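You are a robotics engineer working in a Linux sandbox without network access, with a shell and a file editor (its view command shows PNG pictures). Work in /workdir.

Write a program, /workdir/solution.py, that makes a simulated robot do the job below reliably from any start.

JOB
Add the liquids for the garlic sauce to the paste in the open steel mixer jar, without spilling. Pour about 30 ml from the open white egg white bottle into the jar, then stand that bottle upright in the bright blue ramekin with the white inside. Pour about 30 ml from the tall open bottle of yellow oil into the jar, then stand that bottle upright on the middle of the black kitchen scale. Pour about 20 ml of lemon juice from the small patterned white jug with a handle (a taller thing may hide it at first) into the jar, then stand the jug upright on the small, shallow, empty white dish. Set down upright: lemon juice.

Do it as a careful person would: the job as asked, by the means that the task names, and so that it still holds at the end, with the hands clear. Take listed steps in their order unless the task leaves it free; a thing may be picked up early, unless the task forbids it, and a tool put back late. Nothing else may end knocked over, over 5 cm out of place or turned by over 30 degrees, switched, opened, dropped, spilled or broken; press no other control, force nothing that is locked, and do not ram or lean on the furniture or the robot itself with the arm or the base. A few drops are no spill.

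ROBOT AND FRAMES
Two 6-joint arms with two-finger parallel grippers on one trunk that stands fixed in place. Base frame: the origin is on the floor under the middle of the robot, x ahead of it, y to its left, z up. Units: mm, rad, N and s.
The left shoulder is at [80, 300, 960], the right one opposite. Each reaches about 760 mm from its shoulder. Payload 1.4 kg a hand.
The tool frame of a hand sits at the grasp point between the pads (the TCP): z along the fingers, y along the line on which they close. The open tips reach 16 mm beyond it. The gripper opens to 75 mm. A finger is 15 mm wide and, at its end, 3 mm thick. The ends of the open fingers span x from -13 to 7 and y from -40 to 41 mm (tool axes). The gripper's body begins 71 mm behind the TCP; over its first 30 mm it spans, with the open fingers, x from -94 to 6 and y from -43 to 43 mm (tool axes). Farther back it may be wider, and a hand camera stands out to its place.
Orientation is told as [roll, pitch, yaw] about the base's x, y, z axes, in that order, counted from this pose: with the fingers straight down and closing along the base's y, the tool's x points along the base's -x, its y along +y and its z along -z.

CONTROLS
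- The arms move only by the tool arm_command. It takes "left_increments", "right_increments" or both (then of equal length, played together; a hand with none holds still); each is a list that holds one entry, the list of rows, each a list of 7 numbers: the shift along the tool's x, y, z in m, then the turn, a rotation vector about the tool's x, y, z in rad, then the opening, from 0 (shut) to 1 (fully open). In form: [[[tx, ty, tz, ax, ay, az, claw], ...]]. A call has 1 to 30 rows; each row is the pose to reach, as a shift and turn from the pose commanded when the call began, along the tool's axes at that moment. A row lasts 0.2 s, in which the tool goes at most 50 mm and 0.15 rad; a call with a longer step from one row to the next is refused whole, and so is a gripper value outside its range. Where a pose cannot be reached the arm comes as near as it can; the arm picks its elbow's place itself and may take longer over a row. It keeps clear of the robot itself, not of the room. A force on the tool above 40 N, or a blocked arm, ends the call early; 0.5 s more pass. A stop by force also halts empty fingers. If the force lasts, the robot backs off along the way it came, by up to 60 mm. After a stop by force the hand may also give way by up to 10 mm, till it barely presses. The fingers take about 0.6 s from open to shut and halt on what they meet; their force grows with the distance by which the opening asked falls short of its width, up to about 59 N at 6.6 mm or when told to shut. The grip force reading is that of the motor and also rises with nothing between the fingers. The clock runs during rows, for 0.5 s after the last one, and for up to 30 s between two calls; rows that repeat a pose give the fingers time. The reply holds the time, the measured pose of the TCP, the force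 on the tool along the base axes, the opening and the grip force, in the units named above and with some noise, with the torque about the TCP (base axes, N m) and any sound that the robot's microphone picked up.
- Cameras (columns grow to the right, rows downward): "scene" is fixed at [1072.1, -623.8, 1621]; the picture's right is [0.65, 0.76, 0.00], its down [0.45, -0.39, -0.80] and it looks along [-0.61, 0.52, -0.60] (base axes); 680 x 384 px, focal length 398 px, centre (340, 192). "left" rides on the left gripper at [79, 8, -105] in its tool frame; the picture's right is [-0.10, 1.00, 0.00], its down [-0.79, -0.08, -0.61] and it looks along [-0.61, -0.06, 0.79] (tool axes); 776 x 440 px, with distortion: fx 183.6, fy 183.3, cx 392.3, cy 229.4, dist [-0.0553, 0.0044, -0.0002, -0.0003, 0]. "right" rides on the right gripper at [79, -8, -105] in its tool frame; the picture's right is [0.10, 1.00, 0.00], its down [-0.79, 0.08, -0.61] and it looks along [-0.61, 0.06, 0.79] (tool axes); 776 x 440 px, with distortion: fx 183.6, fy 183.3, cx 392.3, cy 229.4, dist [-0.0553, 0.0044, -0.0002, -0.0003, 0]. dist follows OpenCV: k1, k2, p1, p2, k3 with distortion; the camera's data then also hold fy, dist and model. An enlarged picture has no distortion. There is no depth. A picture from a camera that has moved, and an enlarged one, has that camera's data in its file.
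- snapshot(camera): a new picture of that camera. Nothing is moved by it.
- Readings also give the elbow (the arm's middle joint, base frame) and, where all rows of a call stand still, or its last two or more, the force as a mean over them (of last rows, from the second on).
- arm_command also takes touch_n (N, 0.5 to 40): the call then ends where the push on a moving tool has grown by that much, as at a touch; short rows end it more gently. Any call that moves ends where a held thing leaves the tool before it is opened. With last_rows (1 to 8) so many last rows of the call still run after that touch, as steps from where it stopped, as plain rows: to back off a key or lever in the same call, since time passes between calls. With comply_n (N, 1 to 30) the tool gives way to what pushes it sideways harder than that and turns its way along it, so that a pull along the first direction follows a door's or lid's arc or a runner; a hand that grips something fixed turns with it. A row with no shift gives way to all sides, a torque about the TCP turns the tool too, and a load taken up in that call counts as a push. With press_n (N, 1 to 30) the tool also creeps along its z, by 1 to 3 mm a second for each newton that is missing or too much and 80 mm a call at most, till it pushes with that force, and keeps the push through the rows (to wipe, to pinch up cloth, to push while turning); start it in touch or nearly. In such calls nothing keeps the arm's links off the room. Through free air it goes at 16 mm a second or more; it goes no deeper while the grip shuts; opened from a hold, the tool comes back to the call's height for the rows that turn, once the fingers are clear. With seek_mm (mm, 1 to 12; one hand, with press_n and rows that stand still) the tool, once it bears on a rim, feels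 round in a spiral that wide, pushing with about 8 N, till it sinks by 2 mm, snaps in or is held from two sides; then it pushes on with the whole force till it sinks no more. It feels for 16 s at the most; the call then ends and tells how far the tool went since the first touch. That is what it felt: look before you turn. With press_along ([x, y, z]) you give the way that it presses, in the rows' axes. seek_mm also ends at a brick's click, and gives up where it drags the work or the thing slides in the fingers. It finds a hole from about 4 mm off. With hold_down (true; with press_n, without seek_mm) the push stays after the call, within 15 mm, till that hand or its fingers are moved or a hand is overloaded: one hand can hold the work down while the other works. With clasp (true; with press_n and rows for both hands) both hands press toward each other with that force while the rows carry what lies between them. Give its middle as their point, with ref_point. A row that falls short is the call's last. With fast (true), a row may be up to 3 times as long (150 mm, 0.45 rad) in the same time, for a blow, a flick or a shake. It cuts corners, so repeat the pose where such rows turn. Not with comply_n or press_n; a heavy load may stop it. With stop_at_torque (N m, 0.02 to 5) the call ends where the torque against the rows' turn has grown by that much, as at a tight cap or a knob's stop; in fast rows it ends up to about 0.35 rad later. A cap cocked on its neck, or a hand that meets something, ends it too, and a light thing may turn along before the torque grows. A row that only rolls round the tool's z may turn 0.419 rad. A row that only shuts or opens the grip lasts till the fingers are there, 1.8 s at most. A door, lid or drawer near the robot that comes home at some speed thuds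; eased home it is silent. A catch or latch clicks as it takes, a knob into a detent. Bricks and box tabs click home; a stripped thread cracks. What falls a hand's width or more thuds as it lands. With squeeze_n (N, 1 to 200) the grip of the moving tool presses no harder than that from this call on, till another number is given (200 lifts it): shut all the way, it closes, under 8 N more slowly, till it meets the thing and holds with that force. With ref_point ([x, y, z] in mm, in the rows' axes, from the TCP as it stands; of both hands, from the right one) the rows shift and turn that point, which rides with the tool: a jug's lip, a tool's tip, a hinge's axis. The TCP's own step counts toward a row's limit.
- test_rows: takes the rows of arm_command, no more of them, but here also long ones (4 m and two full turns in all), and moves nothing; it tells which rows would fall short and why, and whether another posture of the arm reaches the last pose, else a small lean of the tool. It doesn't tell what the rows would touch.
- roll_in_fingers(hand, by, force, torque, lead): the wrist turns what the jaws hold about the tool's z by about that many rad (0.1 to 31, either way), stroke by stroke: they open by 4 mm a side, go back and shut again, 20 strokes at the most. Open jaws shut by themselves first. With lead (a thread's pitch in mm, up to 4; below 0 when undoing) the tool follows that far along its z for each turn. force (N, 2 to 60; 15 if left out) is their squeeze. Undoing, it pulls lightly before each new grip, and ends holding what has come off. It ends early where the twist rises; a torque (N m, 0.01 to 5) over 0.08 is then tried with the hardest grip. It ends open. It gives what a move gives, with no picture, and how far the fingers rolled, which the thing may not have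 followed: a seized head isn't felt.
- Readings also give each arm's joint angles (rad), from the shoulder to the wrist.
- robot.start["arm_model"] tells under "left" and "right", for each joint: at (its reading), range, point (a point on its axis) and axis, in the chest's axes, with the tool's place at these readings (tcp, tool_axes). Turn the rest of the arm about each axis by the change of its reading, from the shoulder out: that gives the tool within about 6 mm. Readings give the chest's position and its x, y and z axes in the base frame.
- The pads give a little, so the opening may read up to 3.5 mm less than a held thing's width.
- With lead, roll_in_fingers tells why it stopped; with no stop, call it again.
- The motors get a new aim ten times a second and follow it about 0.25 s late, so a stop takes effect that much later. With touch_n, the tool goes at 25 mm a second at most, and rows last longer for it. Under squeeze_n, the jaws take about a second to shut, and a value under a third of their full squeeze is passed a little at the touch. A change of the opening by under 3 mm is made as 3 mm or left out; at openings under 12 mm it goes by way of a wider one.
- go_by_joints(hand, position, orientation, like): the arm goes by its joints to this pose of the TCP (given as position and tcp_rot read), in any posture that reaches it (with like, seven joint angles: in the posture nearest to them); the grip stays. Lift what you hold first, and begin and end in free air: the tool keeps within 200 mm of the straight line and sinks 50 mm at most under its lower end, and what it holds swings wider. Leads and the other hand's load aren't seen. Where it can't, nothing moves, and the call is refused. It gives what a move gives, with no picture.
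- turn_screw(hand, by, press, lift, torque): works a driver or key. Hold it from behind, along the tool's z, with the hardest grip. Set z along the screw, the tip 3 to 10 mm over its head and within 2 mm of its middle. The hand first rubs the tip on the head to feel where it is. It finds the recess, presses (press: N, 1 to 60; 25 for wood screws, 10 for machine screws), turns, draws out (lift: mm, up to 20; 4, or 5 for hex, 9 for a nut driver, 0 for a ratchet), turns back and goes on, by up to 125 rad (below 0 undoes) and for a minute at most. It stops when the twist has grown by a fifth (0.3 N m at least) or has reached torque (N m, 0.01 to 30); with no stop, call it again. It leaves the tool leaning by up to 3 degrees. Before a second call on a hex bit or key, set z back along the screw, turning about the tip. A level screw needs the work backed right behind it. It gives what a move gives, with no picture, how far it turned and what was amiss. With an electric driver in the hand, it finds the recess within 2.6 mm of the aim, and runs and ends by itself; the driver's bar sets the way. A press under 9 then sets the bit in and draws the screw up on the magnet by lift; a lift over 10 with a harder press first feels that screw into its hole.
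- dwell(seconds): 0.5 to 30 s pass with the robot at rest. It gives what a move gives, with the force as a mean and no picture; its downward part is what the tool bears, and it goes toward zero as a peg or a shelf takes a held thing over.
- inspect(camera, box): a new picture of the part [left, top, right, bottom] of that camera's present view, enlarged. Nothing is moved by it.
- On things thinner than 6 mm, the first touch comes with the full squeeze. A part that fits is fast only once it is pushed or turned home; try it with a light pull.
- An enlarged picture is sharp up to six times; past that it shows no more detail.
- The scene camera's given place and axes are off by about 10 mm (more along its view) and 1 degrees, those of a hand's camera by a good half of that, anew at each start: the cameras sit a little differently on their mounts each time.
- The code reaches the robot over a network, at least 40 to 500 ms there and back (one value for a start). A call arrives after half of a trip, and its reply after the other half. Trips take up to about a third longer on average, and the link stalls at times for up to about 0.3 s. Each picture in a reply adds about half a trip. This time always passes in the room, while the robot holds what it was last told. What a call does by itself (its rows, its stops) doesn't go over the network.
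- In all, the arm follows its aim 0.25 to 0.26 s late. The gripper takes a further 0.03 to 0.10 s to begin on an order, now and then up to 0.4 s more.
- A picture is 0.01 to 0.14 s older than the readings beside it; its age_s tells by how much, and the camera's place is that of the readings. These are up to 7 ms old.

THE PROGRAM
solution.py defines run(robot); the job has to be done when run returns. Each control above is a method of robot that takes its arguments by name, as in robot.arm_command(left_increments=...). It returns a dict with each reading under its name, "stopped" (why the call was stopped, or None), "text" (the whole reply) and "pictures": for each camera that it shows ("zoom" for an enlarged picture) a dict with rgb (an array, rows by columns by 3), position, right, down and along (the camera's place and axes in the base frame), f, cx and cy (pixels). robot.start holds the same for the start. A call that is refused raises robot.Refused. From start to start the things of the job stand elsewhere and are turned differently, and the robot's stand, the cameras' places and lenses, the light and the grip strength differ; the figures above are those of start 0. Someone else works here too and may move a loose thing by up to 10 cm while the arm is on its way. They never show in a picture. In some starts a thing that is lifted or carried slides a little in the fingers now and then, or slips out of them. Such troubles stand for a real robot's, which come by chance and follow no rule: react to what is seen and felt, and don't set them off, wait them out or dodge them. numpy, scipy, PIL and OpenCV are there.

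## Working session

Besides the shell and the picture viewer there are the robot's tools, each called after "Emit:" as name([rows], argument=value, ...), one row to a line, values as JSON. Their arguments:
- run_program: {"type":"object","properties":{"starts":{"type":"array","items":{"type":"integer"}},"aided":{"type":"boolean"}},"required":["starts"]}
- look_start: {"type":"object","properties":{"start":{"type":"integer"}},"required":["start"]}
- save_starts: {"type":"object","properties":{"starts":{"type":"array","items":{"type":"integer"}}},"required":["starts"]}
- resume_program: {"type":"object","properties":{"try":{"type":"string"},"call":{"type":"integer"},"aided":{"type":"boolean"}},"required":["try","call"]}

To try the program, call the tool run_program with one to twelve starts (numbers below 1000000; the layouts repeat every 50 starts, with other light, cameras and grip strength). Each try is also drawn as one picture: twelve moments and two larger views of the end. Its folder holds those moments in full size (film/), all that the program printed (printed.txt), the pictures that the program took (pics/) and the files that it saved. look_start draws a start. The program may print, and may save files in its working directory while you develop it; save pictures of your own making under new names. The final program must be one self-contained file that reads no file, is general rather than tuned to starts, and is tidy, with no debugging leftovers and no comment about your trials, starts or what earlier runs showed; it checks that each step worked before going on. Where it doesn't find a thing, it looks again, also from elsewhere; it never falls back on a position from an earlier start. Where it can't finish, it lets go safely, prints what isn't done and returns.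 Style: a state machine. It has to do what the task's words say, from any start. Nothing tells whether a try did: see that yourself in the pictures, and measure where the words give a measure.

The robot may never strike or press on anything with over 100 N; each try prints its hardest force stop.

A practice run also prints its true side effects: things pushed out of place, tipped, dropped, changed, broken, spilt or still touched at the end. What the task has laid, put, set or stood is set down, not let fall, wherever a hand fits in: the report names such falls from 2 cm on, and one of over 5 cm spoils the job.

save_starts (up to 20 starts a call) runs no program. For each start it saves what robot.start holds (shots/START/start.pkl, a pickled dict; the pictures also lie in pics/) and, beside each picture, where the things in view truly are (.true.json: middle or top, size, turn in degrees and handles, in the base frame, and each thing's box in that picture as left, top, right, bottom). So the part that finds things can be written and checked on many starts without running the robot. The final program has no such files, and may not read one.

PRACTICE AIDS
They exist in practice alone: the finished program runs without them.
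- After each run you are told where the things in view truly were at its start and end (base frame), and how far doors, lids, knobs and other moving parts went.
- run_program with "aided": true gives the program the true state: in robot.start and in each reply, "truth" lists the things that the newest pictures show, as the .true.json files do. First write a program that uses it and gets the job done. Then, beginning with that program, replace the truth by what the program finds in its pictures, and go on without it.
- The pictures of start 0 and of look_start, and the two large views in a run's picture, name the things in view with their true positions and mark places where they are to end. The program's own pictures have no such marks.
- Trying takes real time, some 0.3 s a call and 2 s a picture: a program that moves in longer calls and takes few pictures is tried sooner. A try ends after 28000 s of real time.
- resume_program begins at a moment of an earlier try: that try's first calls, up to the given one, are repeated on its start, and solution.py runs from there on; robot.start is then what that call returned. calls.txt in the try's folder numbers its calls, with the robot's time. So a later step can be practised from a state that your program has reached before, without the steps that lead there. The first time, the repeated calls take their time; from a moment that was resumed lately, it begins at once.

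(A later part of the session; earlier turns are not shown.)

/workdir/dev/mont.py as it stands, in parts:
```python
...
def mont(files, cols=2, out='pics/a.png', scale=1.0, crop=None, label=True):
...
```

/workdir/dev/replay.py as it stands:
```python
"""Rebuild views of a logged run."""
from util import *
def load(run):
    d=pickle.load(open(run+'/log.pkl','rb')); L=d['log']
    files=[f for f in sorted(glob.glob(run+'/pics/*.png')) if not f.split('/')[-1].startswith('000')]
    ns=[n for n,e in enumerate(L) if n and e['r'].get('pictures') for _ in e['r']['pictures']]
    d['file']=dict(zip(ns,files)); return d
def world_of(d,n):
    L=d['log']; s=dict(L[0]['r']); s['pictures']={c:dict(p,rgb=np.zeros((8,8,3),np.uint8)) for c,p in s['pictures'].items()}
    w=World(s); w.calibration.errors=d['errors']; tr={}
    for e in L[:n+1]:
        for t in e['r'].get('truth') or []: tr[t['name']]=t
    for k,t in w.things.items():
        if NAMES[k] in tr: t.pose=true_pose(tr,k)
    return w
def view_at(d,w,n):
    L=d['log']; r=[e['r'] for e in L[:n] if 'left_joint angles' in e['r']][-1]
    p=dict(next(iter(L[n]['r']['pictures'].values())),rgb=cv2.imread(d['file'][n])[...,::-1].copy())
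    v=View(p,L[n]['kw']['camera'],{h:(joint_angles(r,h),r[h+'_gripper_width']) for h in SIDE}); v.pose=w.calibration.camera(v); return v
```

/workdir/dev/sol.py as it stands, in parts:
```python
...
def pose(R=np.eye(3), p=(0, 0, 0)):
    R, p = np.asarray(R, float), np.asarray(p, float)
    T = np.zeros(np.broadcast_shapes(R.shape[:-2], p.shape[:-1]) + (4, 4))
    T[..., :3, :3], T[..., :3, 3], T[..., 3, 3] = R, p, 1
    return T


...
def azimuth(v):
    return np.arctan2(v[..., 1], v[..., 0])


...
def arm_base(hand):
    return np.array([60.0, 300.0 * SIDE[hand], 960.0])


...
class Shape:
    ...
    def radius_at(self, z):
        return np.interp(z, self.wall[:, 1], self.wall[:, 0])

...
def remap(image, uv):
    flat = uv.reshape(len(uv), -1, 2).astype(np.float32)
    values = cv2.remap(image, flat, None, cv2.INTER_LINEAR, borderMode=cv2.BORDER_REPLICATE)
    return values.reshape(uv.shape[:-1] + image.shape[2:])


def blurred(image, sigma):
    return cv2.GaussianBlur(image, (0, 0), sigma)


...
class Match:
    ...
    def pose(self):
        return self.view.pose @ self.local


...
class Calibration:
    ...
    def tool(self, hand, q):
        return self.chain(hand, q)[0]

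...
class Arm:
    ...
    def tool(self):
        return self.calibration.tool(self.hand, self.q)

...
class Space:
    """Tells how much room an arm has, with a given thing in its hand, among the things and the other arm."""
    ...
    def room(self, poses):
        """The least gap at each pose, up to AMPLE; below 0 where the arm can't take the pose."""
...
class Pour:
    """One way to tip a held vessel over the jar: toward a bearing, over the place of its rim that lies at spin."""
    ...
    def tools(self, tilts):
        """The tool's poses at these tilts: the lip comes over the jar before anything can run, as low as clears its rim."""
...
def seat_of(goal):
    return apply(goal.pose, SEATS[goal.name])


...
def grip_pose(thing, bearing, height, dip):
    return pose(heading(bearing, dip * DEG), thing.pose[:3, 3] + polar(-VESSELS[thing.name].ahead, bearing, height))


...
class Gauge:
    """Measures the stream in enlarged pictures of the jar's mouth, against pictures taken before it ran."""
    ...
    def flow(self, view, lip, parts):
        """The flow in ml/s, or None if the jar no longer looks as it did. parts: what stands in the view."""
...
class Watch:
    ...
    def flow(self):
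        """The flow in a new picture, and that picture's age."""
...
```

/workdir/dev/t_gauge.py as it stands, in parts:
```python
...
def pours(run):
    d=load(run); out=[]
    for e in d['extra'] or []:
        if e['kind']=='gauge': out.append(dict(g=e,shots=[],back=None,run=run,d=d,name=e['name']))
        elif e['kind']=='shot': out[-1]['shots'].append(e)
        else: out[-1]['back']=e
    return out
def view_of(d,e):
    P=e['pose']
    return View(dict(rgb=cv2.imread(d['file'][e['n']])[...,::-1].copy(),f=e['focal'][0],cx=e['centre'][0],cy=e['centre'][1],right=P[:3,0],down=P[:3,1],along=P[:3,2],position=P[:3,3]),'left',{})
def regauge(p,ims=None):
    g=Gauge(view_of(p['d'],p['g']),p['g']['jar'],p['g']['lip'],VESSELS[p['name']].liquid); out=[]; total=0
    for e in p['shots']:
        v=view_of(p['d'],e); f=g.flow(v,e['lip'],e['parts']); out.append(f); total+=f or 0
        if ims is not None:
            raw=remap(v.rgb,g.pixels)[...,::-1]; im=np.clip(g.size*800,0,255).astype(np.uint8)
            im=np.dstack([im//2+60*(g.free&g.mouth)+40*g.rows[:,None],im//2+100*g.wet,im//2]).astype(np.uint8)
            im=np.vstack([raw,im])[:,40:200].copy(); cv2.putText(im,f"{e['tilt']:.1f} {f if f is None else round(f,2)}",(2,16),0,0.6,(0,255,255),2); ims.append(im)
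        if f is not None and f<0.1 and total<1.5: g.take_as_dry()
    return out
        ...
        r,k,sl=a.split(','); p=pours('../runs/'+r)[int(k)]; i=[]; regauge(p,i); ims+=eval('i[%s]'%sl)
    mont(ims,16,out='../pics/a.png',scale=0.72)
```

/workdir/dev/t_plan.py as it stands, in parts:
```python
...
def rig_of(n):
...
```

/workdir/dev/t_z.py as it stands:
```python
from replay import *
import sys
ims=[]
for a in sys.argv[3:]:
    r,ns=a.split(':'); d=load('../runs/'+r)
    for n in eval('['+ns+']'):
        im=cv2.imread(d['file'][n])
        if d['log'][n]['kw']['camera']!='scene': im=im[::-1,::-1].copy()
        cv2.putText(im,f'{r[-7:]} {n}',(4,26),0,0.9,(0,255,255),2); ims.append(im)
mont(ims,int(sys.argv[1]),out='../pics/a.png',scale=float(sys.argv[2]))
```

View /workdir/pics/a.png

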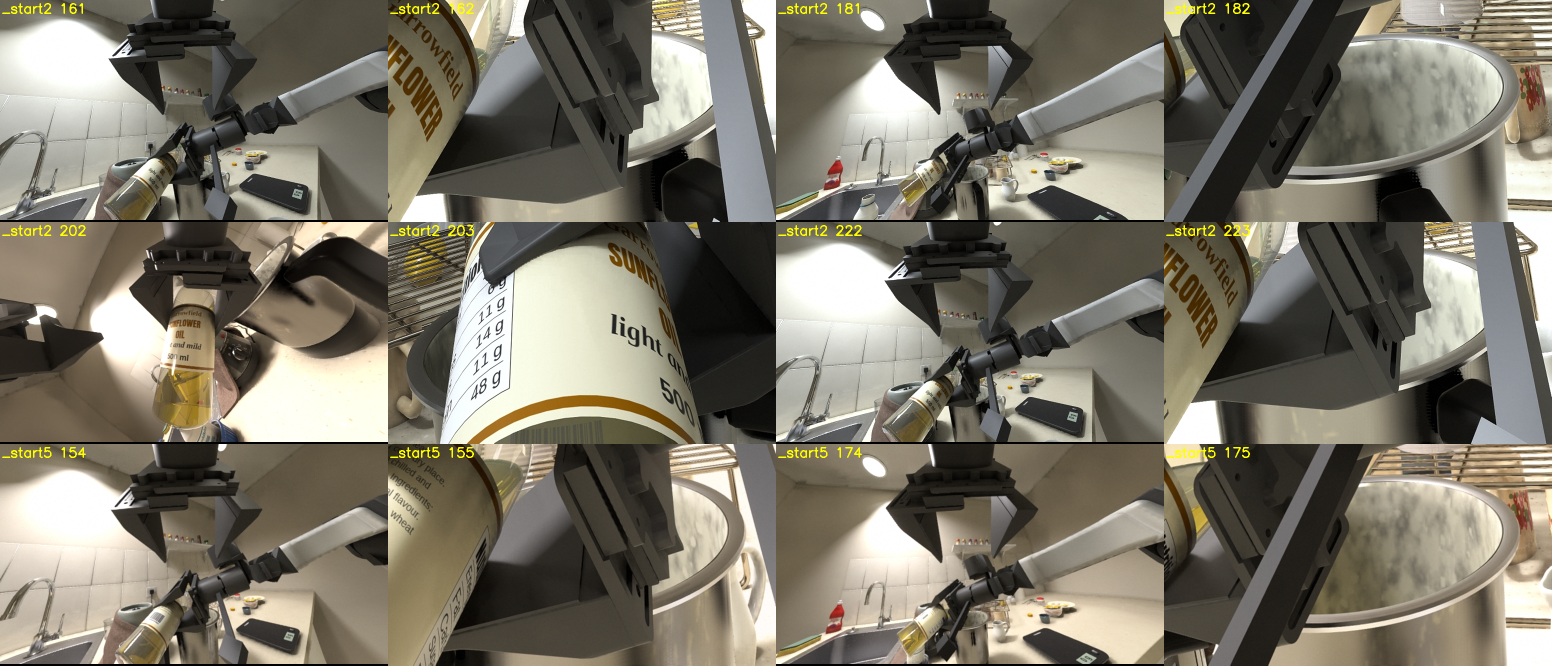

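```bash
cd /workdir/dev && grep -v stays ../runs/021_start10/notes.txt | awk '/poured 2[0-9].[0-9]+$/{c++} c>=2' | cut -c1-140 | sed -n '18,125p'
```

```text
219 STATE approach 244.30
225 find jug 0.40 [0.69 0.41 0.24]
225 grip -19.50 right -29.88 65 23
227 sight jug 0.63 1.00 [-2.5 -2.8  0.1  0.1 -0.3 -0. ]
229 sight jug 0.57 0.93 [ 0.  -3.6  0.7 -0.1 -0.1 -3. ]
230 STATE reach_in 256.30
231 sight jug 0.53 0.90 [-1.9  1.1  1.8  0.  -0.1  1.2]
233 sight jug 0.50 0.89 [-0.5 -0.9  0.3 -0.1 -0.1  4.8]
235 sight jug 0.26 0.91 [-2.8  6.4  0.5 -0.1 -0.   5.6]
238 find jug 0.47 [0.59 0.48]
reach in: the jug is not where it was
238 STATE recover 261.60
245 STATE choose 266.60
245 STATE approach 266.60
251 find jug 0.35 [0.61 0.42 0.30]
251 grip -7.52 right -24.38 65 23
253 sight jug 0.61 1.00 [-0.  -0.9  1.2  0.1 -0.2 -3.6]
255 sight jug 0.59 1.00 [-0.5 -4.1  2.  -0.  -0.3  3.2]
256 STATE reach_in 281.20
257 sight jug 0.55 0.90 [-2.4  0.3 -1.1 -0.3  0.   1.5]
259 sight jug 0.49 0.89 [-1.   0.4  0.6 -0.1 -0.1  0.2]
261 sight jug 0.50 0.88 [-1.4  4.5  1.4 -0.7 -0.3 -1.8]
264 STATE close 290.70
265 closed 49.00
267 held [0.65 0.61 0.23 0.15] 0.87 [ 4.1 -0.4  0.7 -0.4 -3.6  0.4] 1.67 49.00
267 STATE choose 295.10
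267 STATE carry_to_jar 295.10
272 pour -5.23 -78.24 36 20 aside -85.00
274 sight jar 0.50 0.87 [ 2.7 -1.3 -3.2  0.   0.6 -1.2]
276 sight jar 0.48 0.65 [-7.8 -4.   5.  -0.5 -0.1  1.3]
279 held [0.56 0.58 0.23 0.22] 0.86 [-1.9 -0.8 -0.4 -1.   1.6  1.6] 1.33 49.00
279 sight jar 0.52 0.62 [ 1.4 -0.9  0.8 -0.4 -0.  -0.9]
279 STATE tip_over 307.90
281 held [0.62 0.61 0.22 0.19] 0.86 [ 2.3  0.8  0.   1.1 -1.5 -2.2] 1.58 49.00
283 watch 0.61 0.80 [ 3.3  0.1 -3.2 -0.4 -0.6  2. ]
284 STATE pour 312.70
286    t 315.10 cmd 52.00 tilt 51.92 flow 0.00 model 0.00 poured 0.00 fill 68.79 rows 91
288    t 317.10 cmd 55.00 tilt 54.62 flow 0.00 model 0.00 poured 0.00 fill 67.63 rows 79
290    t 319.20 cmd 58.00 tilt 57.78 flow 0.00 model 0.00 poured 0.00 fill 65.26 rows 73
292    t 321.20 cmd 61.00 tilt 60.83 flow 0.00 model 0.01 poured 0.00 fill 61.57 rows 69
294    t 323.40 cmd 64.00 tilt 63.59 flow 0.00 model 0.01 poured 0.01 fill 56.94 rows 69
296    t 325.40 cmd 66.67 tilt 66.55 flow 0.00 model 0.01 poured 0.01 fill 50.88 rows 61
298    t 327.40 cmd 69.10 tilt 68.94 flow 0.71 model 0.91 poured 0.57 fill 53.75 rows 60
300    t 328.60 cmd 69.74 tilt 69.53 flow 0.08 model 0.48 poured 0.58 fill 49.51 rows 60
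302    t 329.90 cmd 70.74 tilt 70.37 flow 0.41 model 0.80 poured 1.03 fill 50.18 rows 59
304    t 331.10 cmd 71.48 tilt 71.47 flow 0.04 model 0.26 poured 0.27 fill 42.07 rows 59
306    t 332.70 cmd 72.81 tilt 72.39 flow 0.12 model 0.20 poured 0.17 fill 40.45 rows 59
308    t 334.30 cmd 74.36 tilt 74.43 flow 0.00 model 0.04 poured 0.02 fill 33.25 rows 58
310    t 336.40 cmd 76.76 tilt 76.90 flow 0.15 model 0.34 poured 0.21 fill 30.86 rows 49
312    t 338.00 cmd 78.19 tilt 77.89 flow 0.52 model 0.80 poured 0.89 fill 31.48 rows 44
314    t 339.30 cmd 79.27 tilt 79.32 flow 0.06 model 0.84 poured 0.93 fill 27.76 rows 44
316    t 340.50 cmd 79.79 tilt 79.68 flow 0.52 model 0.74 poured 1.69 fill 28.11 rows 44
318    t 341.70 cmd 80.66 tilt 80.61 flow 0.28 model 0.99 poured 1.71 fill 26.74 rows 44
320    t 342.90 cmd 81.45 tilt 81.56 flow 0.00 model 1.13 poured 2.01 fill 25.36 rows 44
322    t 344.20 cmd 82.14 tilt 82.08 flow 0.59 model 0.98 poured 3.05 fill 25.03 rows 44
324    t 345.40 cmd 83.08 tilt 83.12 flow 0.00 model 1.36 poured 3.81 fill 24.56 rows 44
326    t 346.80 cmd 83.62 tilt 83.97 flow 0.16 model 1.31 poured 5.29 fill 24.33 rows 44
328    t 348.10 cmd 84.24 tilt 84.36 flow 0.64 model 1.01 poured 6.64 fill 24.30 rows 44
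330    t 349.40 cmd 85.23 tilt 85.33 flow 0.07 model 1.26 poured 7.94 fill 24.33 rows 44
332    t 350.70 cmd 85.89 tilt 85.97 flow 0.00 model 1.14 poured 9.38 fill 24.39 rows 44
334    t 351.90 cmd 86.68 tilt 86.99 flow 0.00 model 1.36 poured 10.71 fill 24.47 rows 44
334 STATE tip_back 351.90
337 poured 11.55
tip back: only about 12 ml have run from the lemon juice jug
337 STATE recover 359.20
338 held [0.62 0.62 0.21 0.15] 0.85 [ 2.3  0.6 -0.2  0.  -1.5  1. ] 1.15 49.00
338 STATE choose 359.20
338 STATE carry_to_jar 359.20
344 pour -5.27 -78.57 36 20 aside -85.00
347 held [0.59 0.59 0.24 0.16] 0.87 [ 0.6 -0.   0.1  0.1 -1.3 -0.4] 1.04 49.00
347 sight jar 0.45 0.65 [ 0.2 -0.9  0.7 -0.3  0.  -0.2]
347 STATE tip_over 367.90
349 held [0.65 0.65 0.26 0.26] 0.89 [-0.6 -0.3 -0.2 -0.5  1.1  0.4] 0.90 49.00
351 watch 0.59 0.86 [ 4.6  3.7 -4.7 -0.  -0.7  1.4]
352 STATE pour 372.30
354    t 374.80 cmd 52.00 tilt 51.84 flow 0.00 model 0.00 poured 0.00 fill 68.81 rows 92
356    t 376.80 cmd 55.00 tilt 54.48 flow 0.00 model 0.00 poured 0.00 fill 67.71 rows 92
358    t 378.90 cmd 58.00 tilt 57.31 flow 0.00 model 0.00 poured 0.00 fill 65.70 rows 92
360    t 380.90 cmd 61.00 tilt 60.60 flow 0.00 model 0.01 poured 0.00 fill 61.91 rows 79
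362    t 382.90 cmd 64.00 tilt 63.29 flow 0.00 model 0.01 poured 0.00 fill 57.48 rows 64
364    t 385.00 cmd 66.72 tilt 66.25 flow 0.00 model 0.01 poured 0.01 fill 51.55 rows 55
366    t 387.00 cmd 69.19 tilt 68.98 flow 0.00 model 0.02 poured 0.01 fill 45.50 rows 49
pour: the jar's mouth is out of sight
368 STATE recover 389.10
368 STATE tip_back 389.10
371 poured 12.53
tip back: only about 13 ml have run from the lemon juice jug
371 STATE recover 395.70
372 held [0.61 0.61 0.22 0.15] 0.87 [ 0.7  0.4  0.1  0.5 -1.3  0.5] 1.49 49.00
372 STATE choose 395.70
372 STATE carry_to_jar 395.70
378 pour -9.22 -93.64 36 15 aside -85.00
381 held [0.61 0.61 0.25 0.17] 0.88 [-0.1  0.1  0.   0.1  0.9 -0.2] 1.24 49.00
381 sight jar 0.50 0.73 [-2.3  2.7 -1.9  0.1  0.6 -0.5]
381 STATE tip_over 405.10
383 held [0.63 0.62 0.22 0.13] 0.84 [-0.6 -0.4 -0.3  0.1  0.1 -0.5] 1.60 49.00
385 watch 0.57 0.85 [ 7.8 -4.7 -3.6 -0.3 -0.5  1.6]
386 STATE pour 409.40
388    t 411.70 cmd 52.00 tilt 51.35 flow 0.00 model 0.00 poured 0.00 fill 68.95 rows 46
390    t 413.70 cmd 55.00 tilt 54.08 flow 0.00 model 0.00 poured 0.00 fill 67.92 rows 45
392    t 415.80 cmd 58.00 tilt 57.16 flow 0.00 model 0.00 poured 0.00 fill 65.83 rows 45
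394    t 417.80 cmd 61.00 tilt 60.09 flow 0.00 model 0.00 poured 0.00 fill 62.60 rows 40
396    t 419.80 cmd 64.00 tilt 62.96 flow 0.00 model 0.01 poured 0.00 fill 58.08 rows 35
pour: the jar's mouth is out of sight
398 STATE recover 421.80
398 STATE tip_back 421.80
401 poured 13.55
tip back: only about 14 ml have run from the lemon juice jug
```

```bash
cd /workdir/dev && cat > t_sides.py <<'E'
from t_plan import *
def table(g,a,th,h,d,asides,ahead=None):
    v=VESSELS[th.name]; jar=g.world.things['jar']
    if ahead is not None: v.ahead=ahead
    G=grip_pose(th,0.,h,d); ih=inv(G)@th.pose; sp=Space(g,a,(),th,ih,2*th.shape.radius_at(h))
    tilts=np.r_[0, v.dry_tilt/2, np.linspace(v.dry_tilt,v.steepest,5)]; out=azimuth(jar.pose[:3,3]-arm_base(a.hand)); ah=azimuth(inv(ih)[:3,2]); s=''
    for side in -SIDE[a.hand],SIDE[a.hand]:
        s+=' in:' if side==-SIDE[a.hand] else ' out:'
        for aside in asides:
            res='  .  '
            for nearer in 0,15,26,36,45:
                b=max((sp.room(Pour(sp,jar,out+side*(math.pi/2+sw*DEG),ah+side*aside*DEG,nearer,18).tools(tilts)).min(),sw) for sw in range(-60,61,15))
                if b[0]>11: res=f'{nearer:2d}/{b[1]//15:<2d}'; break
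            s+=' '+res
    return s
if __name__=='__main__':
  k=sys.argv[2]
  for n in eval(sys.argv[1]):
    g=rig_of(n); T=g.world.things
    if any(t.pose is None for t in T.values()): continue
    if k=='jug': T['oil'].pose=pose(p=seat_of(T['scale']))
    a=g.arms['left' if k=='egg' else 'right']
    print(f'{n:2d}',T['jar'].pose[:2,3].round(),table(g,a,T[k],*eval(sys.argv[3])),flush=True)
E
python3 t_sides.py '[2,5,3,7,9,10,13,25,28,22]' oil '92,16,(60,70,80,90)'; python3 t_sides.py '[2,5,3,7,9,10,13,25,28,22]' jug '65,25,(45,55,65,75,85)'
```

```text
 2 [570. -20.]  in:  0/-2  0/-1  0/1   0/0  out:  0/-2  0/-1  0/-2  0/0 
 5 [540. -12.]  in:  0/1   0/-1  0/-1  0/-2 out:  0/-3  0/-2  0/-3  0/2 
 3 [543.  11.]  in:  0/-1  0/0   0/0   0/-1 out:  0/-1  0/0   0/-1  0/1 
 7 [570. -20.]  in:  0/-2  0/-1  0/1   0/0  out:  0/-2  0/-1  0/1   0/0 
 9 [475.  20.]  in:  0/-1  0/-3  0/2   0/-2 out:  0/-1  0/-3  0/-3  0/2 
10 [646.  -4.]  in: 15/-1  0/-2  0/0   0/-1 out: 15/-1  0/-1  0/-1  0/1 
13 [591.  -1.]  in:  0/-1  0/-3  0/-1  0/-1 out:  0/-1  0/0   0/0   0/2 
25 [644.   2.]  in: 15/-1  0/-2  0/-3  0/-1 out: 15/-1  0/-1  0/-1  0/1 
28 [670. -20.]  in: 26/-1  0/-1  0/0   0/-1 out: 45/-2  0/-2  0/0   0/1 
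22 [570.  80.]  in:  0/-1  0/-2  0/0   0/-1 out:  0/-1  0/-1  0/-1  0/1 
 2 [570. -20.]  in:   .   45/0  15/0   0/2   0/3  out:   .   45/0  15/0   0/2   0/3 
 5 [540. -12.]  in:   .   26/0   0/1   0/0   0/3  out:   .   26/0   0/1   0/2   0/3 
 3 [543.  11.]  in:   .   45/0   0/0   0/1   0/1  out:   .   36/0   0/0   0/2   0/3 
 7 [570. -20.]  in:   .   45/0  15/1   0/2   0/3  out:   .   45/0  15/1   0/2   0/2 
 9 [475.  20.]  in: 36/0   0/1   0/1   0/0   0/1  out: 36/-1  0/-1  0/2   0/2   0/3 
10 [646.  -4.]  in:   .     .     .   45/1  15/1  out:   .     .     .   45/1  15/1 
13 [591.  -1.]  in:   .     .   36/0   0/1   0/1  out:   .     .   36/0   0/1   0/3 
25 [644.   2.]  in:   .     .     .   45/1  15/1  out:   .     .     .   45/1  15/1 
28 [670. -20.]  in:   .     .     .     .   26/1  out:   .     .     .     .   26/1 
22 [570.  80.]  in:   .     .     .   26/1   0/2  out:   .     .     .   26/1   0/1 
```

```bash
cd /workdir/dev && cat > t_diff.py <<'E'
from t_gauge import *
ims=[]
for a in sys.argv[2:]:
    r,k,sl=a.split(','); p=pours('../runs/'+r)[int(k)]
    g=Gauge(view_of(p['d'],p['g']),p['g']['jar'],p['g']['lip'],VESSELS[p['name']].liquid); i=[]
    for e in p['shots']:
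        v=view_of(p['d'],e); f=g.flow(v,e['lip'],e['parts'])
        ch=(g.latest-g.dry)[...,0]; hp=blurred(ch,0.7)-blurred(ch,5)
        im=np.clip(128+hp*900,0,255).astype(np.uint8); im=np.dstack([im]*3); im[~(g.free&g.mouth)]//=np.array([1,1,2],np.uint8)
        im=np.vstack([remap(v.rgb,g.pixels)[...,::-1],im]).copy(); cv2.putText(im,f"{e['tilt']:.1f} {f if f is None else round(f,2)}",(2,16),0,0.6,(0,255,255),2); i.append(im)
    ims+=eval('i[%s]'%sl)
mont(ims,int(sys.argv[1]),out='../pics/a.png',scale=0.8)
E
python3 t_diff.py 8 021_start28,2,2:10 021_start10,2,4:12
```

```text
(no output)
```

View /workdir/pics/a.png

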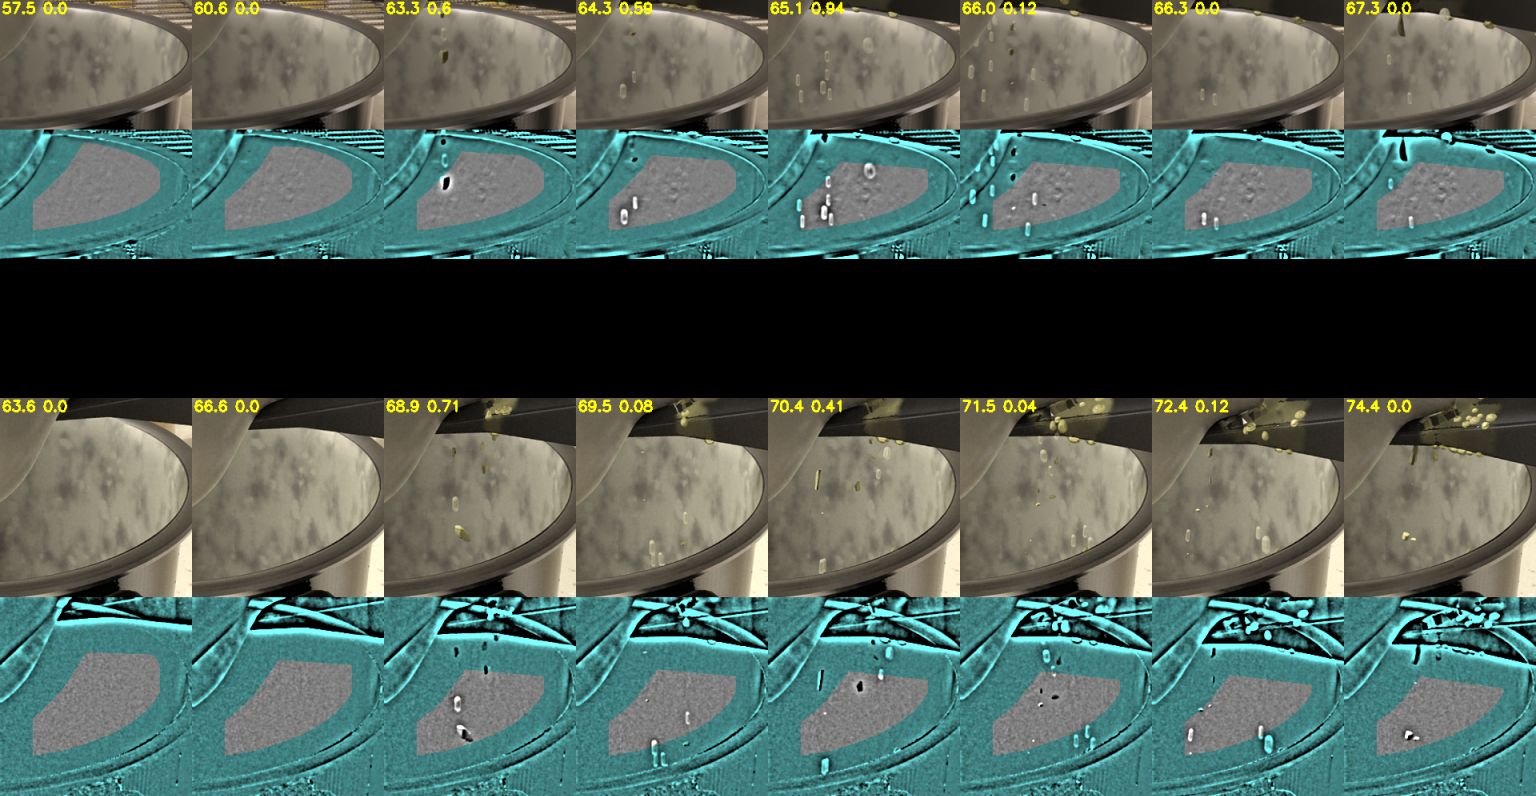

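```bash
cd /workdir/dev && python3 - <<'E'
from replay import *
for run,ns in (('021_start28',[230,235,267,301,313,372,376,386]),('021_start10',[261,267,279])):
    d=load('../runs/'+run)
    for n in ns:
        t=[t for t in d['log'][n]['r']['truth'] if 'lemon' in t['name']][0]
        w=world_of(d,n); v=view_at(d,w,n); T=w.calibration.tool('right',v.postures['right'][0])
        print(run,n,{k:t[k] for k in t if k!='name'},'tool',T[:3,3].round(),'dip',round(math.degrees(math.asin(-T[2,2])),1))
E
python3 t_z.py 4 0.5 "021_start28:230,235,301,386"
```

```text
021_start28 230 {'centre': [741.0, -196.0, 940.0], 'size': [92.0, 60.0, 80.0], 'yaw': 50.0, 'tilt': 0, 'foot_top_z': [900.0, 980.0], 'handles': [[768.0, -164.0, 951.0]]} tool [ 728. -224.  955.] dip 29.1
021_start28 235 {'centre': [731.0, -200.0, 974.0], 'size': [92.0, 60.0, 80.0], 'yaw': 49.0, 'tilt': 1, 'foot_top_z': [934.0, 1015.0], 'handles': [[759.0, -168.0, 985.0]]} tool [ 717. -218. 1007.] dip 27.2
021_start28 267 {'centre': [732.0, -201.0, 963.0], 'size': [92.0, 60.0, 80.0], 'yaw': 49.0, 'tilt': 1, 'foot_top_z': [922.0, 1004.0], 'handles': [[760.0, -169.0, 973.0]]} tool [ 723. -216.  994.] dip 29.0
021_start28 301 {'centre': [733.0, -199.0, 959.0], 'size': [92.0, 60.0, 80.0], 'yaw': 49.0, 'tilt': 2, 'foot_top_z': [918.0, 1001.0], 'handles': [[762.0, -167.0, 969.0]]} tool [ 723. -214.  990.] dip 24.5
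021_start28 313 {'centre': [529.0, -60.0, 1084.0], 'size': [92.0, 60.0, 80.0], 'yaw': 45.0, 'tilt': 5, 'foot_top_z': [1040.0, 1129.0], 'handles': [[560.0, -30.0, 1093.0]]} tool [ 521.  -74. 1114.] dip 28.1
021_start28 372 {'centre': [529.0, -59.0, 1094.0], 'size': [92.0, 60.0, 80.0], 'yaw': 48.0, 'tilt': 1, 'foot_top_z': [1053.0, 1135.0], 'handles': [[558.0, -28.0, 1105.0]]} tool [ 519.  -74. 1123.] dip 23.9
021_start28 376 {'centre': [526.0, -168.0, 983.0], 'size': [92.0, 60.0, 80.0], 'yaw': 56.0, 'tilt': 3, 'foot_top_z': [940.0, 1026.0], 'handles': [[551.0, -133.0, 992.0]]} tool [ 519. -185. 1013.] dip 26.0
021_start28 386 {'centre': [534.0, -173.0, 948.0], 'size': [92.0, 60.0, 80.0], 'yaw': 53.0, 'tilt': 0, 'foot_top_z': [908.0, 988.0], 'handles': [[560.0, -139.0, 959.0]]} tool [ 461. -200.  997.] dip 23.8
021_start10 261 {'centre': [762.0, -284.0, 940.0], 'size': [92.0, 60.0, 80.0], 'yaw': 26.0, 'tilt': 0, 'foot_top_z': [900.0, 980.0], 'handles': [[800.0, -266.0, 951.0]]} tool [ 744. -294.  950.] dip 24.6
021_start10 267 {'centre': [754.0, -284.0, 976.0], 'size': [92.0, 60.0, 80.0], 'yaw': 26.0, 'tilt': 1, 'foot_top_z': [936.0, 1017.0], 'handles': [[792.0, -265.0, 988.0]]} tool [ 734. -291. 1007.] dip 22.6
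021_start10 279 {'centre': [506.0, -42.0, 1087.0], 'size': [92.0, 60.0, 80.0], 'yaw': 59.0, 'tilt': 3, 'foot_top_z': [1044.0, 1130.0], 'handles': [[528.0, -5.0, 1096.0]]} tool [ 495.  -59. 1117.] dip 26.4
```

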